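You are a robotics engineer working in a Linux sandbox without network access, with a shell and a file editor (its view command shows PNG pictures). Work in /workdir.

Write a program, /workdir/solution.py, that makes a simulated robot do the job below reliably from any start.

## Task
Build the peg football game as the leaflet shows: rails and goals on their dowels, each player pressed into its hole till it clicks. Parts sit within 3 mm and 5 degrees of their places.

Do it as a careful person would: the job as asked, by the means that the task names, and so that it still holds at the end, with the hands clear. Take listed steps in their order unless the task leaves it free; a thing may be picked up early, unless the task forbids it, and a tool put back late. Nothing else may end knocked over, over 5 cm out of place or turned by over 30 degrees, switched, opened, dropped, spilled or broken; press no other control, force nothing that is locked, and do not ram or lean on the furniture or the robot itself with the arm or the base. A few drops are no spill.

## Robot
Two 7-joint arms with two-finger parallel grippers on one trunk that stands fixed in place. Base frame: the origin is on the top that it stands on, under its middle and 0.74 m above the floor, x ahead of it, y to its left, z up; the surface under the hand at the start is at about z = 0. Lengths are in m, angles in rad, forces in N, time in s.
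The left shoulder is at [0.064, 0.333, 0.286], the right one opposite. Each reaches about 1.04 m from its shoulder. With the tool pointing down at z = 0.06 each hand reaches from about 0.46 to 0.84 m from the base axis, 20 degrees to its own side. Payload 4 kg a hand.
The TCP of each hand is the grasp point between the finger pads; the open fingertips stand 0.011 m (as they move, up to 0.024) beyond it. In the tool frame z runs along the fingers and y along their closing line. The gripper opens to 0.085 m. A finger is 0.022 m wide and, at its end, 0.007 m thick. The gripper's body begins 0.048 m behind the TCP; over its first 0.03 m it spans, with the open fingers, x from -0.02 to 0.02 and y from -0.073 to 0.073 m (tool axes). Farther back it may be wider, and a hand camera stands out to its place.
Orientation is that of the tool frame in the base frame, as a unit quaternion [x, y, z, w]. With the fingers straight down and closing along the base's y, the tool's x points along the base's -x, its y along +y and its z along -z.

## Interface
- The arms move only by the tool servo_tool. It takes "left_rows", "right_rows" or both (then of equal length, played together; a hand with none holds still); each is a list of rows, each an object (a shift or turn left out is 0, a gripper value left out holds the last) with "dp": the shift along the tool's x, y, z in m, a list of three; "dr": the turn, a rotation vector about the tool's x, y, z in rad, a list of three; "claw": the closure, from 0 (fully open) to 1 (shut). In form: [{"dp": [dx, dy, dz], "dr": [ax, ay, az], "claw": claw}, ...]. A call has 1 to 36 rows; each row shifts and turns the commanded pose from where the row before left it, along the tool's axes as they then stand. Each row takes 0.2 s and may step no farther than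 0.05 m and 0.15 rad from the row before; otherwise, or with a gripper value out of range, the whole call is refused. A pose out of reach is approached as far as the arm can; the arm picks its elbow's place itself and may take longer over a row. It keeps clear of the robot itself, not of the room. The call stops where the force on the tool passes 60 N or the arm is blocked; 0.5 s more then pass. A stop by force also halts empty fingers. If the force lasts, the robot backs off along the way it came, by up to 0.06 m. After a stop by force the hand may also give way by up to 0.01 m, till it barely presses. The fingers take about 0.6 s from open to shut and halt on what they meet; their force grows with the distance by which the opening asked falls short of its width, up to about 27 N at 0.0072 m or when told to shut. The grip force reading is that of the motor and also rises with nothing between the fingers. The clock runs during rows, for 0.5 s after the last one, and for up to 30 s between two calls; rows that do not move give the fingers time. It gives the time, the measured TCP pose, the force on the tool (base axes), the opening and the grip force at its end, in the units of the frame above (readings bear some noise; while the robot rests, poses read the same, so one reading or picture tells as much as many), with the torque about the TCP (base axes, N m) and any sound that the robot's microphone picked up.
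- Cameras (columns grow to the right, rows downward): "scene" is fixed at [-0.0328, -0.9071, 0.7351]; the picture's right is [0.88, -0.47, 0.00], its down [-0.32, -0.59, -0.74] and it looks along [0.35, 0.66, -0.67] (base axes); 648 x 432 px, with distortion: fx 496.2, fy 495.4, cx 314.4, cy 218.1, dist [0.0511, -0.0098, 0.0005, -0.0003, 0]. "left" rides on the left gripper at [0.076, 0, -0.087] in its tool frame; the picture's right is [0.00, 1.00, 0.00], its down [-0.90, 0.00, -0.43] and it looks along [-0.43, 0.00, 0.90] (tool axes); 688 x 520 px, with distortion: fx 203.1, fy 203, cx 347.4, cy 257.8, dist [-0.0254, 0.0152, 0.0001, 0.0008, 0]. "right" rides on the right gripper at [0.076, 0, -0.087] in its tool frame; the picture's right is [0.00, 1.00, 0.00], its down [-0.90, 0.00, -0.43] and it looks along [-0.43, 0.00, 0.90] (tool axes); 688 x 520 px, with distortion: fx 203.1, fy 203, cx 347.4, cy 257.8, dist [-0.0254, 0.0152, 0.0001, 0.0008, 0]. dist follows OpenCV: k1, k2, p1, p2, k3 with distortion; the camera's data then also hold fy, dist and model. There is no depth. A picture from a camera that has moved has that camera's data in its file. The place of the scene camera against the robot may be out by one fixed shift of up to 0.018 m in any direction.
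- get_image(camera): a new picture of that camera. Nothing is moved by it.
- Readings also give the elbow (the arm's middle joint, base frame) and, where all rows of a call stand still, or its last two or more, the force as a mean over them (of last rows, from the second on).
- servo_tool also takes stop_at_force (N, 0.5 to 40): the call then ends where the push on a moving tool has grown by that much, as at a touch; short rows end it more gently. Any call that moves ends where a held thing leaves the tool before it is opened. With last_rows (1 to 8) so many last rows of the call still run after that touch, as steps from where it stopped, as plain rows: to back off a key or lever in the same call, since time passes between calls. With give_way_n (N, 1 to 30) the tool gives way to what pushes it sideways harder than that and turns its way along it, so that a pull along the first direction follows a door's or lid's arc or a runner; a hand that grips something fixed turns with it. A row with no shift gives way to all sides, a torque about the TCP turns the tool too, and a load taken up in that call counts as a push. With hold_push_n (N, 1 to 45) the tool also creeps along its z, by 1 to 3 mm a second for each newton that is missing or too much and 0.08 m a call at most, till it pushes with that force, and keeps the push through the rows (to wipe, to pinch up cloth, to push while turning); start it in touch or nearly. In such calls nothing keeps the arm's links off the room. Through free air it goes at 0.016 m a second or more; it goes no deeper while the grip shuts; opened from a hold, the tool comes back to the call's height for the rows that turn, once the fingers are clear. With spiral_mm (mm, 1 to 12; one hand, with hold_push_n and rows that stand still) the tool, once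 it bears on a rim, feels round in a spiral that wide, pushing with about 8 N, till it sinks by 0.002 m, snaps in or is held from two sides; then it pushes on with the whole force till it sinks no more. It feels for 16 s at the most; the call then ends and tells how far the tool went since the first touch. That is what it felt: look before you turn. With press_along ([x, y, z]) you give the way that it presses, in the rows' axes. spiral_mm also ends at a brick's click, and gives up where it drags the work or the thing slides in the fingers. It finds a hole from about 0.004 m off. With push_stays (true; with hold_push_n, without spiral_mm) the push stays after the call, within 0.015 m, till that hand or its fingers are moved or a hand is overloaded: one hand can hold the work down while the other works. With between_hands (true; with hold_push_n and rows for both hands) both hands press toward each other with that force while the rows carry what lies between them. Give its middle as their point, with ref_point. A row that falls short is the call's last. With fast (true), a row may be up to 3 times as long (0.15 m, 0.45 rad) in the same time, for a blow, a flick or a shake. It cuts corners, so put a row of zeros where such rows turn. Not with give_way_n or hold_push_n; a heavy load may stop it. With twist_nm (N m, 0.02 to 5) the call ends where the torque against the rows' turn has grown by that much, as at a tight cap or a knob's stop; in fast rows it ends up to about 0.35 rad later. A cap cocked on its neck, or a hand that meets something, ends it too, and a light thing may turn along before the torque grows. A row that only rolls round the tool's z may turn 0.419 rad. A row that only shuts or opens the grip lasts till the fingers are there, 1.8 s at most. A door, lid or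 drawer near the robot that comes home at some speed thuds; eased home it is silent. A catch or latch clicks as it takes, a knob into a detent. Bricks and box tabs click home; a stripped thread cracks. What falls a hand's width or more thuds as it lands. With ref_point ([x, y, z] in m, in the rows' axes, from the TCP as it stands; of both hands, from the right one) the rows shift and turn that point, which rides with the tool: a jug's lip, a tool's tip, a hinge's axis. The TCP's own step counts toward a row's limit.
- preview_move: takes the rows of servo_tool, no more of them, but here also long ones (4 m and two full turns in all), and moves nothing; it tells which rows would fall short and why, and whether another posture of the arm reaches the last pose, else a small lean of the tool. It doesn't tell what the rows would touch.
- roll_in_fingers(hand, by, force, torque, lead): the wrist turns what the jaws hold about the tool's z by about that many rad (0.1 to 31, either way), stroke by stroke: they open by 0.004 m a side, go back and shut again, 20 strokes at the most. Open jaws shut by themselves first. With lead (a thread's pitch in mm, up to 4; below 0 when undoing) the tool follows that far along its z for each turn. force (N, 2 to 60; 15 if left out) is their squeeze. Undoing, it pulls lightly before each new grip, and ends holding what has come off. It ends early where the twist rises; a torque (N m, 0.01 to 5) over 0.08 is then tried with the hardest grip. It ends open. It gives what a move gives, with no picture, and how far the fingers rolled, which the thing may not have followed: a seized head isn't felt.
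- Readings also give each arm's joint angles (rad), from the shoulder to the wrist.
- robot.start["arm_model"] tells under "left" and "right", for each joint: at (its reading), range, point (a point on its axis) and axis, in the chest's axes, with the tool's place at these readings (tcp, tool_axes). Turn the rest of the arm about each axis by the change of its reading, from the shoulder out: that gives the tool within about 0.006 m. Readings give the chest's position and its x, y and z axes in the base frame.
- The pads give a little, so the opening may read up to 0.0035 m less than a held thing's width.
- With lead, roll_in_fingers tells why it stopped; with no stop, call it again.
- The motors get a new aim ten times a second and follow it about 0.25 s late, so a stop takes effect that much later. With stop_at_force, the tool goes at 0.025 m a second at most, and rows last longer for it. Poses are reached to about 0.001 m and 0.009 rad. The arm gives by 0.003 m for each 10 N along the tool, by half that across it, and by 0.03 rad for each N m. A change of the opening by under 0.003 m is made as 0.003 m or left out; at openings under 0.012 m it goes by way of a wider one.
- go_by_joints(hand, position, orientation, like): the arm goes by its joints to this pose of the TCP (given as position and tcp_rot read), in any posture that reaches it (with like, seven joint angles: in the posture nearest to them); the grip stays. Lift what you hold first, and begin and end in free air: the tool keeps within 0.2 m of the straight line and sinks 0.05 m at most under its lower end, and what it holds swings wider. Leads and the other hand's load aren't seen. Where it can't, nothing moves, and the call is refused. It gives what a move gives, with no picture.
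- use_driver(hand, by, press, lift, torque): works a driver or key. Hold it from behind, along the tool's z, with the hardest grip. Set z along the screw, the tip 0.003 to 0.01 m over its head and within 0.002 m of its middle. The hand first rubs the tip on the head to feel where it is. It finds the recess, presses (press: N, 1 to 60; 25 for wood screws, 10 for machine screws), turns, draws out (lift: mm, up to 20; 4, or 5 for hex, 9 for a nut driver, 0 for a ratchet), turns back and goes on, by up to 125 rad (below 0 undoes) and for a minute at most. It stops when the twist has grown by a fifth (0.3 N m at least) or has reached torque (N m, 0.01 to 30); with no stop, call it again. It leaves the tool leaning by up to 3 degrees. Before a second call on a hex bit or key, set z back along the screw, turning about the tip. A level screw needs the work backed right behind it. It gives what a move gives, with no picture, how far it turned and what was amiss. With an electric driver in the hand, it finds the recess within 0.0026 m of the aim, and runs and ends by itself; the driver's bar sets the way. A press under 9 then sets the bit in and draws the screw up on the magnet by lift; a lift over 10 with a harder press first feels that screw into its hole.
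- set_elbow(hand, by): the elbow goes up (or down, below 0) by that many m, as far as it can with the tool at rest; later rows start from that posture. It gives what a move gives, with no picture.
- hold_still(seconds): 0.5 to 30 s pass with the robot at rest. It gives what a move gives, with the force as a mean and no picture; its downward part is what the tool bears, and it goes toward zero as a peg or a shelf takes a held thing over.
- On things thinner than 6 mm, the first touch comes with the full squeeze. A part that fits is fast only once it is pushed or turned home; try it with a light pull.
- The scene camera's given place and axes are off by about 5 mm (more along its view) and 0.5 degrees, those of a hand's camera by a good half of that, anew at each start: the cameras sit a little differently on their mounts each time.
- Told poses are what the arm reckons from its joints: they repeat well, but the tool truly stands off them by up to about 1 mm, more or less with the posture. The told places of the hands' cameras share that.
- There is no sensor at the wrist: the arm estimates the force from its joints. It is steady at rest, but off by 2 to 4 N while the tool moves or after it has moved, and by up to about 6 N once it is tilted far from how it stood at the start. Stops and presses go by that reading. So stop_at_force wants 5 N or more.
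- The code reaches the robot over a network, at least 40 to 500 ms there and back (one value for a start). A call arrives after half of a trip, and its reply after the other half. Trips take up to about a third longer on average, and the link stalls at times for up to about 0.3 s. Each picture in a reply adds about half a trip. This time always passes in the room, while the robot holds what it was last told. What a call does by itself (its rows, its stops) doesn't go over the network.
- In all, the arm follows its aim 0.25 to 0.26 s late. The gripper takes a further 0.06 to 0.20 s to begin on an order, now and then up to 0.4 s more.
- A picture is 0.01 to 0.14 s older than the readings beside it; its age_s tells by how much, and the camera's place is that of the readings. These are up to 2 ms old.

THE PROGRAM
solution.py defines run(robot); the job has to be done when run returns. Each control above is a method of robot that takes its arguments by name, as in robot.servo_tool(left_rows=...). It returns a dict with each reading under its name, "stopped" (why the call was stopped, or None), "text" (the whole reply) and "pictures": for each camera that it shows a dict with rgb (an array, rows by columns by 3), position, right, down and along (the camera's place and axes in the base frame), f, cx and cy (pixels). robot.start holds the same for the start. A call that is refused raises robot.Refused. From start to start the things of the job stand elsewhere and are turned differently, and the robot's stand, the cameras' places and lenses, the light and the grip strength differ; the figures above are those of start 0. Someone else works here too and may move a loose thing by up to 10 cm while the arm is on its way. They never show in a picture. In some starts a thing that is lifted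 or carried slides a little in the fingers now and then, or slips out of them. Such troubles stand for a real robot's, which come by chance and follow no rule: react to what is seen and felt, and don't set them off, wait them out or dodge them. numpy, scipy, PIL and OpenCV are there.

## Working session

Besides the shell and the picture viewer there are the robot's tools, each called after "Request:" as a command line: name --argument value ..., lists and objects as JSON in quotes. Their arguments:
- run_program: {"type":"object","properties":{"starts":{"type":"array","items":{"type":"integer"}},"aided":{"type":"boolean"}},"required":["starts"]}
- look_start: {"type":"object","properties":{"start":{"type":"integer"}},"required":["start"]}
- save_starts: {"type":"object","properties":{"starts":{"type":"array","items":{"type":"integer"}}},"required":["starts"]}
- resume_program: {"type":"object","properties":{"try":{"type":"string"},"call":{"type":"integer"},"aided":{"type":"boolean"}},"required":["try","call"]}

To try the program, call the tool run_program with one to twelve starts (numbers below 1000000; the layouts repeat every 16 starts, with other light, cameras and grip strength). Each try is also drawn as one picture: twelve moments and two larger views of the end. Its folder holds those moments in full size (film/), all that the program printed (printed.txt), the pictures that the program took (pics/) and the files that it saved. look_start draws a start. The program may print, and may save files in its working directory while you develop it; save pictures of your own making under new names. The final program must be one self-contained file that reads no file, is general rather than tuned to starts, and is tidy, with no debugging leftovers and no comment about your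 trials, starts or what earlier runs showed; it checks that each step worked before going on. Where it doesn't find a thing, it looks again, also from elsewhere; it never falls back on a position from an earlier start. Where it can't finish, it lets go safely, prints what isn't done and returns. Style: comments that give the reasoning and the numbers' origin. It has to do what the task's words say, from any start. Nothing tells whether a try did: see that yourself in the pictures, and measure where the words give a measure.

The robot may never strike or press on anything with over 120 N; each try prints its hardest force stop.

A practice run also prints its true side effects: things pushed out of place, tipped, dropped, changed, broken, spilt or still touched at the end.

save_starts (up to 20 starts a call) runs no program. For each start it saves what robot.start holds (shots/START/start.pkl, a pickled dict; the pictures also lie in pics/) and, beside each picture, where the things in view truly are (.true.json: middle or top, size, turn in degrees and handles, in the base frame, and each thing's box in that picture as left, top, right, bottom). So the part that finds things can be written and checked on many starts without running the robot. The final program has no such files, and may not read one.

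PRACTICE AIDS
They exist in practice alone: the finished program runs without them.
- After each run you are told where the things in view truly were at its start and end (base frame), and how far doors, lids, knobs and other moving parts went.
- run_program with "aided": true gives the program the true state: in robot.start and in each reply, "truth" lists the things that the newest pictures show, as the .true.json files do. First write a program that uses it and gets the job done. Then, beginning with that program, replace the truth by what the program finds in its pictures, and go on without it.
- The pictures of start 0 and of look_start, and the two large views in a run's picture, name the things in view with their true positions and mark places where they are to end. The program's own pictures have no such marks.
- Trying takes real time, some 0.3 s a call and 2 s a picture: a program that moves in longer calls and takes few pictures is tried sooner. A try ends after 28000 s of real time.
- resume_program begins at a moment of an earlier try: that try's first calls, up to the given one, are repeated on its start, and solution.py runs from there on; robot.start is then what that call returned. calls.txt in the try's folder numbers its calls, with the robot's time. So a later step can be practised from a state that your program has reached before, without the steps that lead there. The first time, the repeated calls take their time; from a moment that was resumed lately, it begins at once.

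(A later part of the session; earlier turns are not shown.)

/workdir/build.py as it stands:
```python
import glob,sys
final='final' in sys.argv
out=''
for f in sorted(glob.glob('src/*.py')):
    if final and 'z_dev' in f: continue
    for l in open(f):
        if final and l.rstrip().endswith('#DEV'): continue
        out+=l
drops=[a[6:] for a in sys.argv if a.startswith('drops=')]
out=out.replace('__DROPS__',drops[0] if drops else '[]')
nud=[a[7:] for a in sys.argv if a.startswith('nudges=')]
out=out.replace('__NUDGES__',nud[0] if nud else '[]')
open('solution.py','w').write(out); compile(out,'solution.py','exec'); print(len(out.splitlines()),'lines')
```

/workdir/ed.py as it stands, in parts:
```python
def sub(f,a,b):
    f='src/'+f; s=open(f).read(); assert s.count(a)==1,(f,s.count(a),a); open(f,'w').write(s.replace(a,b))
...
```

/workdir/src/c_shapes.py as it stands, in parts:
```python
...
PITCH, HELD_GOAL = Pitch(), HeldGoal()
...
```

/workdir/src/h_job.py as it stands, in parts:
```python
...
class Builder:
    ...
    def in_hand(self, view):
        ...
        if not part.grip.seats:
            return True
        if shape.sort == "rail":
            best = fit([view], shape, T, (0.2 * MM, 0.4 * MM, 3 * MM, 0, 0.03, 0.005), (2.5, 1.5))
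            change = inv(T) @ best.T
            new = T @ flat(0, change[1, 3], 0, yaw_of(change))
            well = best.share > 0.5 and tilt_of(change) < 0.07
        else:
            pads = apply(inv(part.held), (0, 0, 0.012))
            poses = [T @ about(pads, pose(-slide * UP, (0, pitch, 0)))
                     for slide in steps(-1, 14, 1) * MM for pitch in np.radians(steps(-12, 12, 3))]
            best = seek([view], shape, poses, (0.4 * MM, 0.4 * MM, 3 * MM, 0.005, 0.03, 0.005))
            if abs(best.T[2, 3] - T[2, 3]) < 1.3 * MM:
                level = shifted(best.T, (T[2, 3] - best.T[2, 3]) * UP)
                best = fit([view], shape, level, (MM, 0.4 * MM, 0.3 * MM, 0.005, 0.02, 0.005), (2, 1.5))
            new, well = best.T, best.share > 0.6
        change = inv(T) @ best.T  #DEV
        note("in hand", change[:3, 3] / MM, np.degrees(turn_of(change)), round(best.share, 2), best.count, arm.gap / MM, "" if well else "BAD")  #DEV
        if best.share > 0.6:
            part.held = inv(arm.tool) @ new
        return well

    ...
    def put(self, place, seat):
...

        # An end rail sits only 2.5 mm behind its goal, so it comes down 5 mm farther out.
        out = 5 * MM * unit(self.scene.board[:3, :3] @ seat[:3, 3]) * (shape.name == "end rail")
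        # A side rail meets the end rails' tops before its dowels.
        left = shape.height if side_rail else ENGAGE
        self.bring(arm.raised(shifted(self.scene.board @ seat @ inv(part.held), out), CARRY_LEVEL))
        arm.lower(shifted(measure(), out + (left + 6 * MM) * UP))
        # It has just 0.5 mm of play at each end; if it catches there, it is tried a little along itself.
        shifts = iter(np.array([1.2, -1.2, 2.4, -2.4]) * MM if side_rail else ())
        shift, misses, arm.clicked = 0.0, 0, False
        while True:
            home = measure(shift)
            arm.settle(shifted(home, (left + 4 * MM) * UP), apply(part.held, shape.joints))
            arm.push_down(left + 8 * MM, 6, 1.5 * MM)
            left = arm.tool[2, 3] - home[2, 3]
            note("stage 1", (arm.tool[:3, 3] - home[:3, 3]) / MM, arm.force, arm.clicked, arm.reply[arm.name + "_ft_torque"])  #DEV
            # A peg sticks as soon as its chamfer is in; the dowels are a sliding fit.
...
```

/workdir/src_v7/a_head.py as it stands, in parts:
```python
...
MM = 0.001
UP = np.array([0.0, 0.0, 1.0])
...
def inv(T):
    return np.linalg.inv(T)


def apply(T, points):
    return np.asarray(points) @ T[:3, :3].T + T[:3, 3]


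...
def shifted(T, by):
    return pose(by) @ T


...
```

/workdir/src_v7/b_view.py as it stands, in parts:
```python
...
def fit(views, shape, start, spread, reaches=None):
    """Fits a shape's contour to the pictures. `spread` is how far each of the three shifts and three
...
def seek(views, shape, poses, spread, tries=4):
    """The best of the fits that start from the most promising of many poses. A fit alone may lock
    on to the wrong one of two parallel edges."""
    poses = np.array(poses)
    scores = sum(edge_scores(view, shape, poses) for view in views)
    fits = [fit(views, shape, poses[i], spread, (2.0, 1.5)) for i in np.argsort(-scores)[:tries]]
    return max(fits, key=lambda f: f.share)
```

```bash
cd /workdir && cat x23.py; cat src/d_find.py | head -150
```

```text
__name__='x'; exec(open('x20.py').read())
def est(view,shape,T,H,tries,margin):
    pads = apply(inv(H), (0, 0, 0.012))
    poses = [T @ about(pads, pose(-slide * UP, (0, pitch, 0))) for slide in steps(-1, 14, 1) * MM for pitch in np.radians(steps(-12, 12, 3))]
    best = seek([view], shape, poses, (0.4 * MM, 0.4 * MM, 3 * MM, 0.005, 0.03, 0.005),tries)
    if abs(best.T[2, 3] - T[2, 3]) < 1.3 * MM:
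        level = shifted(best.T, (T[2, 3] - best.T[2, 3]) * UP)
        best,same = (fit([view], shape, X, (MM, 0.4 * MM, 0.3 * MM, 0.005, 0.02, 0.005), (2, 1.5)) for X in [level,T])
        if same.share>best.share-margin: best=same
    return best
for kind in ('player','goal'):
  C=load(kind); print(len(C)); A=collections.defaultdict(list)
  for c in C:
    shape,H0=held0(c); V=views(c)[:2]; out=[]
    if kind=='goal': shape=HELD_GOAL; H0=H0@flat(0,0,0,np.pi*c['flip'])
    for var in ((4,-1),(6,0.04),(6,0.07),(6,0.1)):
        H=H0; row=[]
        for v in V:
            b=est(v,shape,v.tool@H,H,*var); H=inv(v.tool)@b.T if b.share>0.6 else H; ch=inv(H0)@inv(v.tool)@b.T
            row.append([*((apply(ch,shape.joints[0])-shape.joints[0])/MM).round(1),np.degrees(turn_of(ch))[1].round(1),round(b.share,2)])
        A[var].append(np.array(row)[[0,-1]]); out.append(row[-1])
    if abs(out[2][0])>1.0 or abs(out[2][2])>1 or abs(out[2][3])>2: print(c['run'],c['call'],c['tilt'],out[0],out[2],c['st'])
  for k,a in A.items():
    a=np.array(a); print(k,'sd',a[:,1].std(0).round(2),'mean',a[:,1].mean(0).round(2),'diff',(a[:,0]-a[:,1]).std(0).round(2))
# ------------------------------------------------------------------------------------------------
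# Finding things anywhere in a picture
# ------------------------------------------------------------------------------------------------
def fit_board(view, guess):
    """The board's pose near a guess, or None. Lines of both directions have to agree, as a board
    that slid along its lines would still fit those."""
    found = fit([view], PITCH, guess, (0.01, 0.01, 0.003, 0, 0, 0.05))
    points, along = apply(found.T, PITCH.points), PITCH.along @ found.T[:3, :3].T
    good, uv, n = find_lines(view, points, along, 2 * MM)
    seen = view.sees(points)
    good &= seen & (np.abs(((view.project(points) - uv) * n).sum(1)) < 0.9)
    for axis in (0, 1):
        these = np.abs(PITCH.along[:, axis]) > 0.7
        if (good & these).sum() < max(10, 0.3 * (seen & these).sum()):
            return None
    return found.T


def find_board(view, level):
    """Slides a pattern of the green pitch and its red and blue boxes over a plan of the picture."""
    cell = 4 * MM
    count, _, stats, middles = cv2.connectedComponentsWithStats((view.colour("green") > 0.5).astype(np.uint8))
    for i in 1 + np.argsort(-stats[1:, cv2.CC_STAT_AREA])[:3]:
        points, uv, seen = view.plan(view.on_level(middles[i], level), 0.4, cell, level)
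        plan = np.dstack([view.sample(view.colour(c), uv) * seen for c in ("green", "red", "blue")])
        x, y = np.meshgrid(np.arange(-54, 55) * cell, np.arange(-54, 55) * cell)
        best = []
        for yaw in np.radians(np.arange(0, 360, 3)):
            u, v = x * np.cos(yaw) + y * np.sin(yaw), y * np.cos(yaw) - x * np.sin(yaw)
            box = (np.abs(u) > BOX_FRONT) & (np.abs(u) < PITCH_HALF[0]) & (np.abs(v) < BOX_HALF)
            green = (np.abs(u) < BOARD_HALF[0]) & (np.abs(v) < BOARD_HALF[1]) & ~box
            pattern = np.dstack([2.0 * green - 1, 2.0 * (box & (u < 0)), 2.0 * (box & (u > 0))])
            _, score, _, (c, r) = cv2.minMaxLoc(cv2.matchTemplate(plan, pattern.astype(np.float32), cv2.TM_CCORR))
            best.append((score, yaw, r + 54, c + 54))
        for _, yaw, r, c in sorted(best, reverse=True)[:3]:
            board = fit_board(view, flat(*points[r, c], yaw))
            if board is not None:
                return fit_board(view, board)
    return None


def find_tray(views, colour):
    """The pose of a tray's floor and its half sizes, or None unless the whole tray is in sight. On the
    level of its rim all pictures agree on its outline. What lies in it cuts it into pieces."""
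    plans = [view.plan(views[0].eye, 0.5, 2 * MM, TRAY_RIM) for view in views]
    fits = np.min([np.where(seen, view.sample(view.colour(colour), uv), np.inf) for view, (_, uv, seen) in zip(views, plans)], 0)
    pieces = cv2.morphologyEx(np.uint8((fits > 0.5) & (fits <= 1)), cv2.MORPH_OPEN, np.ones((3, 3)))
    count, labels = cv2.connectedComponents(cv2.dilate(pieces, np.ones((21, 21))))
    if count < 2:
        return None
    tray = (labels == np.bincount(labels[pieces > 0]).argmax()) & (pieces > 0)
    middle, size, degrees = cv2.minAreaRect(np.float32(plans[0][0][tray][:, :2] / MM))
    note("tray", colour, np.round(middle), np.round(size), round(degrees, 1))  #DEV
    if np.abs(np.sort(size) - TRAYS[colour]).max() > 12:
        return None
    return flat(*np.array(middle) * MM, TRAY_FLOOR, np.radians(degrees)), np.array(size) * MM / 2 + MM


def find_strips(view, z, size, colour, ends=True, count=8):
    """Poses of level rectangles of this size and colour at height z, the long side along x. Their
    sides, and their ends if asked, have to show as steps in a plan of the picture."""
    cell = 2 * MM
    points, uv, seen = view.plan(view.eye, 0.8 * view.eye[2] + size[0] / 2, cell, z)
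    picture = np.log(view.sample(view.rgb, uv) + 25)
    layers = np.dstack([picture, view.sample(view.colour(colour), uv) * seen]).astype(np.float32)
    n = len(layers)
    length, width = (int(round(s / cell)) for s in size)
    hits = []
    for yaw in np.arange(0, np.pi, min(0.1, 2.5 * cell / size[0])):
        M = cv2.getRotationMatrix2D(((n - 1) / 2, (n - 1) / 2), np.degrees(yaw), 1)
        turned = cv2.warpAffine(layers, M, (n, n))
        score = cv2.blur(turned[..., 3], (length, max(1, width - 2))) ** 2
        for axis, span, apart in ((0, (length, 1), width), (1, (1, width - 2), length))[:1 + ends]:
            step = np.roll(turned[..., :3], 1, axis) - np.roll(turned[..., :3], -1, axis)
            step = cv2.blur(ramp(np.sqrt(cv2.transform(step * step, np.ones((1, 3)))), 0.05, 0.45), span)
            score *= np.sqrt(np.maximum(np.roll(step, apart // 2, axis) * np.roll(step, apart // 2 - apart, axis), 0))
        rows, cols = np.nonzero((score == cv2.dilate(score, np.ones((7, 15)))) & (score > 0.08))
        back = cv2.invertAffineTransform(M)
        hits += [(score[r, c], points[0, 0, :2] + cell * (back @ (c, r, 1)), yaw) for r, c in zip(rows, cols)]
    kept = []
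    for _, p, yaw in sorted(hits, key=lambda hit: -hit[0]):
        if len(kept) < count and all(norm(p - T[:2, 3]) > 5 * MM for T in kept):
            kept.append(flat(*p, z, yaw))
    return kept


def has_holes(view, shape, T):
    """Whether the holes in sight are darker than the face around them."""
    ratios = []
    for hole in shape.holes:
        points = apply(T, np.vstack([hole, arc(hole, 5.3 * MM, np.arange(8) * np.pi / 4)[0]]))
        if view.sees(points)[0]:
            brightness = view.sample(view.rgb, view.project(points)).sum(-1)
            ratios.append(brightness[0] / (np.median(brightness[1:]) + 1))
    return bool(ratios) and max(ratios) < 0.75


def facing(view, T):
    """A goal's pose with its x toward the net, or None if neither broad side is in sight. The back
    is one white face, with steps under 0.1 in log colour; on the open side the posts stand out
    against the inside by 0.35 and more."""
    eye = apply(inv(T), view.eye)
    side = np.sign(eye[0])
    points = apply(T, np.array([[(11 * side, y, z) for z in range(8, 33, 3)] for y in (-30.3, -24, 30.3, 24)]) * MM)
    if abs(eye[0]) - 11 * MM < 0.2 * norm(eye) or not view.sees(points).all():
        return None
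    colours = np.log(view.sample(view.rgb, view.project(points)) + 8)
    plain = np.median(norm(colours[::2] - colours[1::2]), axis=1).min() < 0.2
    note("facing", np.median(norm(colours[::2] - colours[1::2]), axis=1), side, round(norm(eye), 2)) if 0.1 < np.median(norm(colours[::2] - colours[1::2]), axis=1).min() < 0.35 else None  #DEV
    return T if plain == (side > 0) else T @ flat(0, 0, 0, np.pi)


def resting(shape, T, shift, rise, tilt=0.0):
    """The spread of the pose of a part at rest. It may have turned by as much as its ends have shifted."""
    return shift, shift, rise, tilt, tilt, 0 if shape.sort == "player" and upright(T) else shift / shape.lever


def seek_near(view, shape, T):
    """A part within 8 mm of a pose, resting as it did."""
    spread, axes = resting(shape, T, 2 * MM, 0), flat(*T[:3, 3], np.arctan2(T[1, 0], T[0, 0]))
    within, shifts = inv(axes) @ T, steps(-8, 8, 1) * MM
    poses = [axes @ flat(x, y, 0, turn) @ within for turn in np.unique(steps(-2, 2, 1) * spread[5])
             for x in shifts for y in shifts]
    return seek([view], shape, poses, spread)


def find_players(view, shape):
    """Players of a team that stand in the rack. A shirt covers 90 to 900 mm2, by the view's slant."""
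    count, _, stats, middles = cv2.connectedComponentsWithStats((view.colour(shape.colour) > 0.5).astype(np.uint8))
    for i in range(1, count):
        p = view.on_level(middles[i], RACK_TOP + shape.shoulder)
        area = stats[i, cv2.CC_STAT_AREA] * ((p - view.eye) @ view.T[:3, 2] / view.focal[0]) ** 2
        if 90 * MM ** 2 < area < 900 * MM ** 2 and norm(p - view.eye) < 0.5:
            yield seek_near(view, shape, flat(p[0], p[1], RACK_TOP))


def find_blocks(view, shape):
    """Goals or rails that stand upright on a tray or the table."""
    goal = shape.sort == "goal"
    size = shape.size[1::-1] if goal else shape.size[:2]
    for top in find_strips(view, TRAY_FLOOR + shape.height, size, shape.colour):
        best = fit([view], shape, top @ flat(0, 0, -shape.height, np.pi / 2 * goal), (0.004, 0.004, 0.002, 0, 0, 0.05))
        if goal or has_holes(view, shape, best.T):
            yield best


def sightings(view, shape):
    """What looks like an upright part of a kind, within 40 degrees of straight below the camera."""
    if shape not in view.maps:
        fits = (find_players if shape.sort == "player" else find_blocks)(view, shape)
```

```bash
cd /workdir && grep -n "def seek" -A22 src/b_view.py src/c_shapes.py | head -50; grep -n "def can_follow" -A25 src/e_arm.py; grep -n "seats" src/*.py
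```

```text
src/b_view.py:220:def seek(views, shape, poses, spread, tries=4):
src/b_view.py-221-    """The best of the fits that start from the most promising of many poses. A fit alone may lock
src/b_view.py-222-    on to the wrong one of two parallel edges."""
src/b_view.py-223-    poses = np.array(poses)
src/b_view.py-224-    scores = sum(edge_scores(view, shape, poses) for view in views)
src/b_view.py-225-    fits = [fit(views, shape, poses[i], spread, (2.0, 1.5)) for i in np.argsort(-scores)[:tries]]
src/b_view.py-226-    return max(fits, key=lambda f: f.share)
108:    def can_follow(self, goals):
109-        """Asks the robot whether the routes through these poses are in reach and clear of itself."""
110-        poses, roll = [self.aim], self.roll
111-        for goal in goals:
112-            way, roll = self.route(poses[-1], goal, roll)
113-            poses += way[:-2:4] + way[-2:]
114-        if len(poses) > 37:
115-            poses = [poses[i] for i in np.linspace(0, len(poses) - 1, 37).round().astype(int)]
116-        reply = self.robot.preview_move(**{self.name + "_rows": rows_between(self.aim, poses[1:])})
117-        note("preview", reply["text"][:300]) if "fall short" in reply["text"] else None  #DEV
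118-        return "fall short" not in reply["text"]
119-
120-    # ---- moving ----
121-
122-    def play(self, poses, step=0.045, gap=None, **options):
123-        """Moves through the poses in rows of at most `step` and 0.14 rad. Returns why it stopped, if it did."""
124-        fine = [self.aim]
125-        for T in poses:
126-            start, move = fine[-1], inv(fine[-1]) @ T
127-            count = int(np.ceil(max(norm(move[:3, 3]) / step, norm(turn_of(move)) / 0.14) - 1e-6))
128-            fine += [start @ pose(t * move[:3, 3], t * turn_of(move)) for t in np.linspace(0, 1, count + 1)[1:]]
129-        rows = rows_between(self.aim, fine[1:]) or [{}]
130-        if gap is not None:
131-            rows[0]["claw"] = float(np.clip(1 - gap / FULL_GAP, 0, 1))
132-        for first in range(0, len(rows), 36):
133-            reply = self.robot.servo_tool(**{self.name + "_rows": rows[first:first + 36]}, **options)
src/f_plan.py:40:        self.up, self.seats = lying[:3, 2], upright(lying)
src/f_plan.py:41:        self.kind = middle, width, self.seats
src/g_scene.py:230:        if grip.seats:
src/g_scene.py:264:                  for (arm, grip), way in ways.items() if arm is taker and grip.seats and way.cost < np.inf
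src/g_scene.py:271:            if fitting and not grip.seats:
src/h_job.py:273:        if grip.seats and not part.faced:
src/h_job.py:361:        if not part.grip.seats:
```

```bash
cd /workdir && rm -rf src_v8 && cp -r src src_v8 && python3 - <<'E'
from ed import *
sub('h_job.py','''        else:
            pads = apply(inv(part.held), (0, 0, 0.012))
            poses''','''        else:
            shape, pads = HELD_GOAL if shape.sort == "goal" else shape, apply(inv(part.held), (0, 0, 0.012))
            poses''')
sub('h_job.py','''            best = seek([view], shape, poses, (0.4 * MM, 0.4 * MM, 3 * MM, 0.005, 0.03, 0.005))
            if abs(best.T[2, 3] - T[2, 3]) < 1.3 * MM:
                level = shifted(best.T, (T[2, 3] - best.T[2, 3]) * UP)
                best = fit([view], shape, level, (MM, 0.4 * MM, 0.3 * MM, 0.005, 0.02, 0.005), (2, 1.5))
''','''            best = seek([view], shape, poses, (0.4 * MM, 0.4 * MM, 3 * MM, 0.005, 0.03, 0.005), tries=6)
            if abs(best.T[2, 3] - T[2, 3]) < 1.3 * MM:
                same, other = (fit([view], shape, start, (MM, 0.4 * MM, 0.3 * MM, 0.005, 0.02, 0.005), (2, 1.5))
                               for start in (T, shifted(best.T, (T[2, 3] - best.T[2, 3]) * UP)))
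                # The shares of like fits scatter by some 0.07; within that, the hold has not changed.
                best = other if other.share > same.share + 0.07 else same
''')
sub('h_job.py','np.array([1.2, -1.2, 2.4, -2.4])','np.array([-1.1, 1.1, -2.2, 2.2])')
E
sed -n 60,260p src/e_arm.py
```

```text
        out = tools[..., :3, 3] - WRIST_TO_TCP * z - self.shoulder
        span, ahead = norm(out), unit(out)
        side = unit(np.cross(UP, ahead))
        c = np.clip((UPPER_ARM ** 2 + span ** 2 - FOREARM ** 2) / (2 * UPPER_ARM * span), -1, 1)[..., None]
        forearm = unit(out - UPPER_ARM * (c * ahead + np.sqrt(1 - c * c) * np.cross(ahead, side)))
        hinge = unit(np.cross(forearm, z))
        return span, angle_about(side, hinge, forearm), angle_about(forearm, z, hinge), angle_about(hinge, -y, z)

    def strain(self, tools):
        """0 for easy poses, 1 near a limit and steeply more beyond it. The elbow's range allows a
        span of 0.244 to 0.735 m; the wrist flips when straight, bends to 2.04 and rolls to 3.05.
        The forearm meets the other arm when the wrist comes within 0.16 m of that arm's foot."""
        span, twist, bend, roll = self.posture(tools)
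        across = norm((tools[..., :3, 3] - WRIST_TO_TCP * tools[..., :3, 2] - self.shoulder * (1, -1, 1))[..., :2])
        limits = ((span, 0.28, 0.255), (span, 0.68, 0.72), (bend, 0.3, 0.12), (bend, 1.8, 1.98),
                  (np.abs(twist), 1.1, 1.7), (np.abs(roll), 2.6, 2.92), (across, 0.2, 0.178))
        return sum(np.maximum((value - easy) / (hard - easy), 0) ** 4 for value, easy, hard in limits)

    def raised(self, tools, level):
        """Poses lifted to a level, or higher where the wrist would come too near the shoulder."""
        tools = np.array(tools)
        out = tools[..., :3, 3] - WRIST_TO_TCP * tools[..., :3, 2] - self.shoulder
        lack = 0.265 ** 2 - dot(out[..., :2], out[..., :2])
        clear = (lack > 0) * np.maximum(np.sqrt(np.abs(lack)) - out[..., 2], 0)
        tools[..., 2, 3] += np.maximum(level - tools[..., 2, 3], clear)
        return tools

    def route(self, start, goal, roll, level=CARRY_LEVEL):
        """Poses that lead up to a level, across and down to the goal, and the wrist's roll there.
        The way bends round the arm's own foot, and the wrist turns the way its joint allows."""
        a, b = self.raised(start, level), self.raised(goal, level)
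        (heading_a, tilt_a), (heading_b, tilt_b) = heading_and_tilt(a), heading_and_tilt(b)
        out_a, out_b = a[:3, 3] - self.shoulder, b[:3, 3] - self.shoulder
        ways = []
        for turn in wrap(heading_b - heading_a) + 2 * np.pi * np.array([0, -1, 1]):
            count = int(max(norm(out_b - out_a) / 0.04, np.hypot(turn, norm(tilt_b - tilt_a)) / 0.135)) + 1
            way = []
            for t in np.arange(count + 1) / count:
                out = out_a + t * (out_b - out_a)
                least = min(0.27, (1 - t) * norm(out_a[:2]) + t * norm(out_b[:2]))
                out[:2] *= max(1, least / norm(out[:2]))
                tool = pose(self.shoulder + out, tilt_a + t * (tilt_b - tilt_a)) @ hand_at((0, 0, 0), heading_a + t * turn)
                way.append(self.raised(tool, level))
            rolls = np.unwrap(np.append(roll, self.posture(np.array(way))[3]))
            ways.append((abs(rolls[-1]), way, rolls[-1]))
        _, way, roll = min(ways, key=lambda w: w[0])
        return way + [goal], roll

    def can_follow(self, goals):
        """Asks the robot whether the routes through these poses are in reach and clear of itself."""
        poses, roll = [self.aim], self.roll
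        for goal in goals:
            way, roll = self.route(poses[-1], goal, roll)
            poses += way[:-2:4] + way[-2:]
        if len(poses) > 37:
            poses = [poses[i] for i in np.linspace(0, len(poses) - 1, 37).round().astype(int)]
        reply = self.robot.preview_move(**{self.name + "_rows": rows_between(self.aim, poses[1:])})
        note("preview", reply["text"][:300]) if "fall short" in reply["text"] else None  #DEV
        return "fall short" not in reply["text"]

    # ---- moving ----

    def play(self, poses, step=0.045, gap=None, **options):
        """Moves through the poses in rows of at most `step` and 0.14 rad. Returns why it stopped, if it did."""
        fine = [self.aim]
        for T in poses:
            start, move = fine[-1], inv(fine[-1]) @ T
            count = int(np.ceil(max(norm(move[:3, 3]) / step, norm(turn_of(move)) / 0.14) - 1e-6))
            fine += [start @ pose(t * move[:3, 3], t * turn_of(move)) for t in np.linspace(0, 1, count + 1)[1:]]
        rows = rows_between(self.aim, fine[1:]) or [{}]
        if gap is not None:
            rows[0]["claw"] = float(np.clip(1 - gap / FULL_GAP, 0, 1))
        for first in range(0, len(rows), 36):
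            reply = self.robot.servo_tool(**{self.name + "_rows": rows[first:first + 36]}, **options)
            self.read(reply)
            self.barred = "out of reach" in reply["text"]
            stopped = reply["stopped"] or self.barred and "the pose is out of reach"
            if stopped:
                note("stopped", stopped[:200], reply.get("heard"), reply["text"][:200] * (not reply["stopped"])) if "stop_at_force" not in options or "force on the tool changed" not in stopped else None  #DEV
                self.aim = self.tool
                return stopped
        self.aim = fine[-1]
        return None

    def go(self, poses, **options):
        """A move through free air, which has to arrive. After a miss the next rows count from where
        the tool stands, so the last pose is asked for once more."""
        for way in (poses, poses[-1:]):
            stopped = self.play(way, **options)
            if stopped:
                raise Trouble(f"the {self.name} hand was stopped: {stopped}")
            if norm(self.tool[:3, 3] - self.aim[:3, 3]) < 12 * MM:
                return
            self.aim = self.tool
        raise Trouble(f"the {self.name} hand did not arrive")

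    def lower(self, goal):
        """A short way down where something may be in the way. 8 N is twice the force reading's error."""
        self.go([goal], step=0.005, stop_at_force=8)

    def travel(self, goal, level=CARRY_LEVEL, **options):
        self.go(self.route(self.aim, goal, self.roll, level)[0], **options)

    def rise(self, height, **options):
        self.go([shifted(self.aim, height * UP)], **options)

    def settle(self, goal, points, within=0.55 * MM):
        """Brings points that ride on the tool to where the goal has them. Each aim is met with a
        fresh error of about 0.5 mm and 0.3 degrees, so only half of a small miss is asked for again."""
        for _ in range(5):
            miss = norm((apply(goal, points) - apply(self.tool, points)) * (1, 1, 0.4)).max()
            if miss < within:
                break
            rest = inv(self.tool) @ goal
            share = 1.0 if miss > 1.5 * MM else 0.5
            self.go([self.aim @ pose(share * rest[:3, 3], share * turn_of(rest))])
        note("settled", (miss / MM).round(2)) if miss > 1.2 * MM else None  #DEV

    def set_gap(self, gap):
        self.play([], gap=gap)

    def push_down(self, distance, force, step=1.2 * MM):
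        """Goes down till the push has grown by `force`; tells whether it did. At 6 mm/s the arm's
        lag of 0.25 s adds about 4 N."""
        return self.play([shifted(self.aim, -distance * UP)], step=step, stop_at_force=force) is not None

    def press_straight(self, goal, force, depth):
        """Presses down in steps of 2 mm (5 N) till it clicks, the push reaches `force` or the tool
        is `depth` above the goal. The loaded arm bends sideways, which would cock a peg by several
        degrees and jam it, so each step also steers back over the goal."""
        for step in range(25):
            if self.clicked or self.force[2] > force or self.tool[2, 3] < goal[2, 3] + depth:
                break
            drift = (goal[:3, 3] - self.tool[:3, 3]) * (1, 1, 0)
            down = 2 * MM * (norm(drift) < 1.5 * MM or step % 3 == 2)
            if self.play([shifted(self.aim, 0.7 * drift - down * UP)]):
                break
            trace.append(((self.tool[:3, 3] - goal[:3, 3]) / MM).round(1).tolist() + [self.force[2]])  #DEV
        note("press", len(trace), trace[-2:], self.clicked); trace.clear()  #DEV

    def let_go(self, opening):
        """The arm is unloaded first, or it would spring down as the fingers open."""
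        self.go([shifted(self.aim, self.tool[:3, 3] - self.aim[:3, 3])])
        self.set_gap(opening)

    def feel_for_hole(self):
        """Lets the robot spiral on the rim until the part sinks."""
        down = (self.tool[:3, :3].T @ -UP).tolist()
        self.read(self.robot.servo_tool(**{self.name + "_rows": [{}] * 3}, hold_push_n=8, spiral_mm=3, press_along=down))
        self.aim = self.tool
        note("spiral", self.reply["stopped"], self.reply.get("heard"))  #DEV

    def back_off(self):
        """From the edge of its reach, the way up and toward its own side is nearly always open."""
        if self.barred:
            aside = np.clip(self.shoulder[1] - self.tool[1, 3], -0.06, 0.06)
            self.play([shifted(self.aim, (0, aside, 0.05))], step=0.01, stop_at_force=8)

    @property
    def wound_up(self):
        """Work close to its foot can leave the shoulder turned round, where its joints soon run out."""
        return abs(self.joints[0]) > 2 or self.joints[1] < -0.1

    def park(self):
        """Waits high on its own side, 35 degrees outward, where the other arm never has to go."""
        outward = 0.6 * np.sign(self.shoulder[1])
        spot = hand_at(self.shoulder + (0.34 * np.cos(outward), 0.34 * np.sin(outward), -0.03), outward)
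        if self.wound_up:
            self.play(self.route(self.aim, spot, self.roll, 0.18)[0])
        elif norm((self.tool - spot)[:3, 3]) > 0.02:
            self.travel(spot, level=0.18)
        if self.wound_up and self.tool[2, 3] > 0.17:
            self.read(self.robot.go_by_joints(hand=self.name, position=spot[:3, 3].tolist(), like=ELBOW_UP,
                                              orientation=Rotation.from_matrix(spot[:3, :3]).as_quat().tolist()))
            self.aim = self.tool
            note("unwound", self.joints)  #DEV
```

```bash
cd /workdir && python3 build.py
```

```text
2342 lines
```

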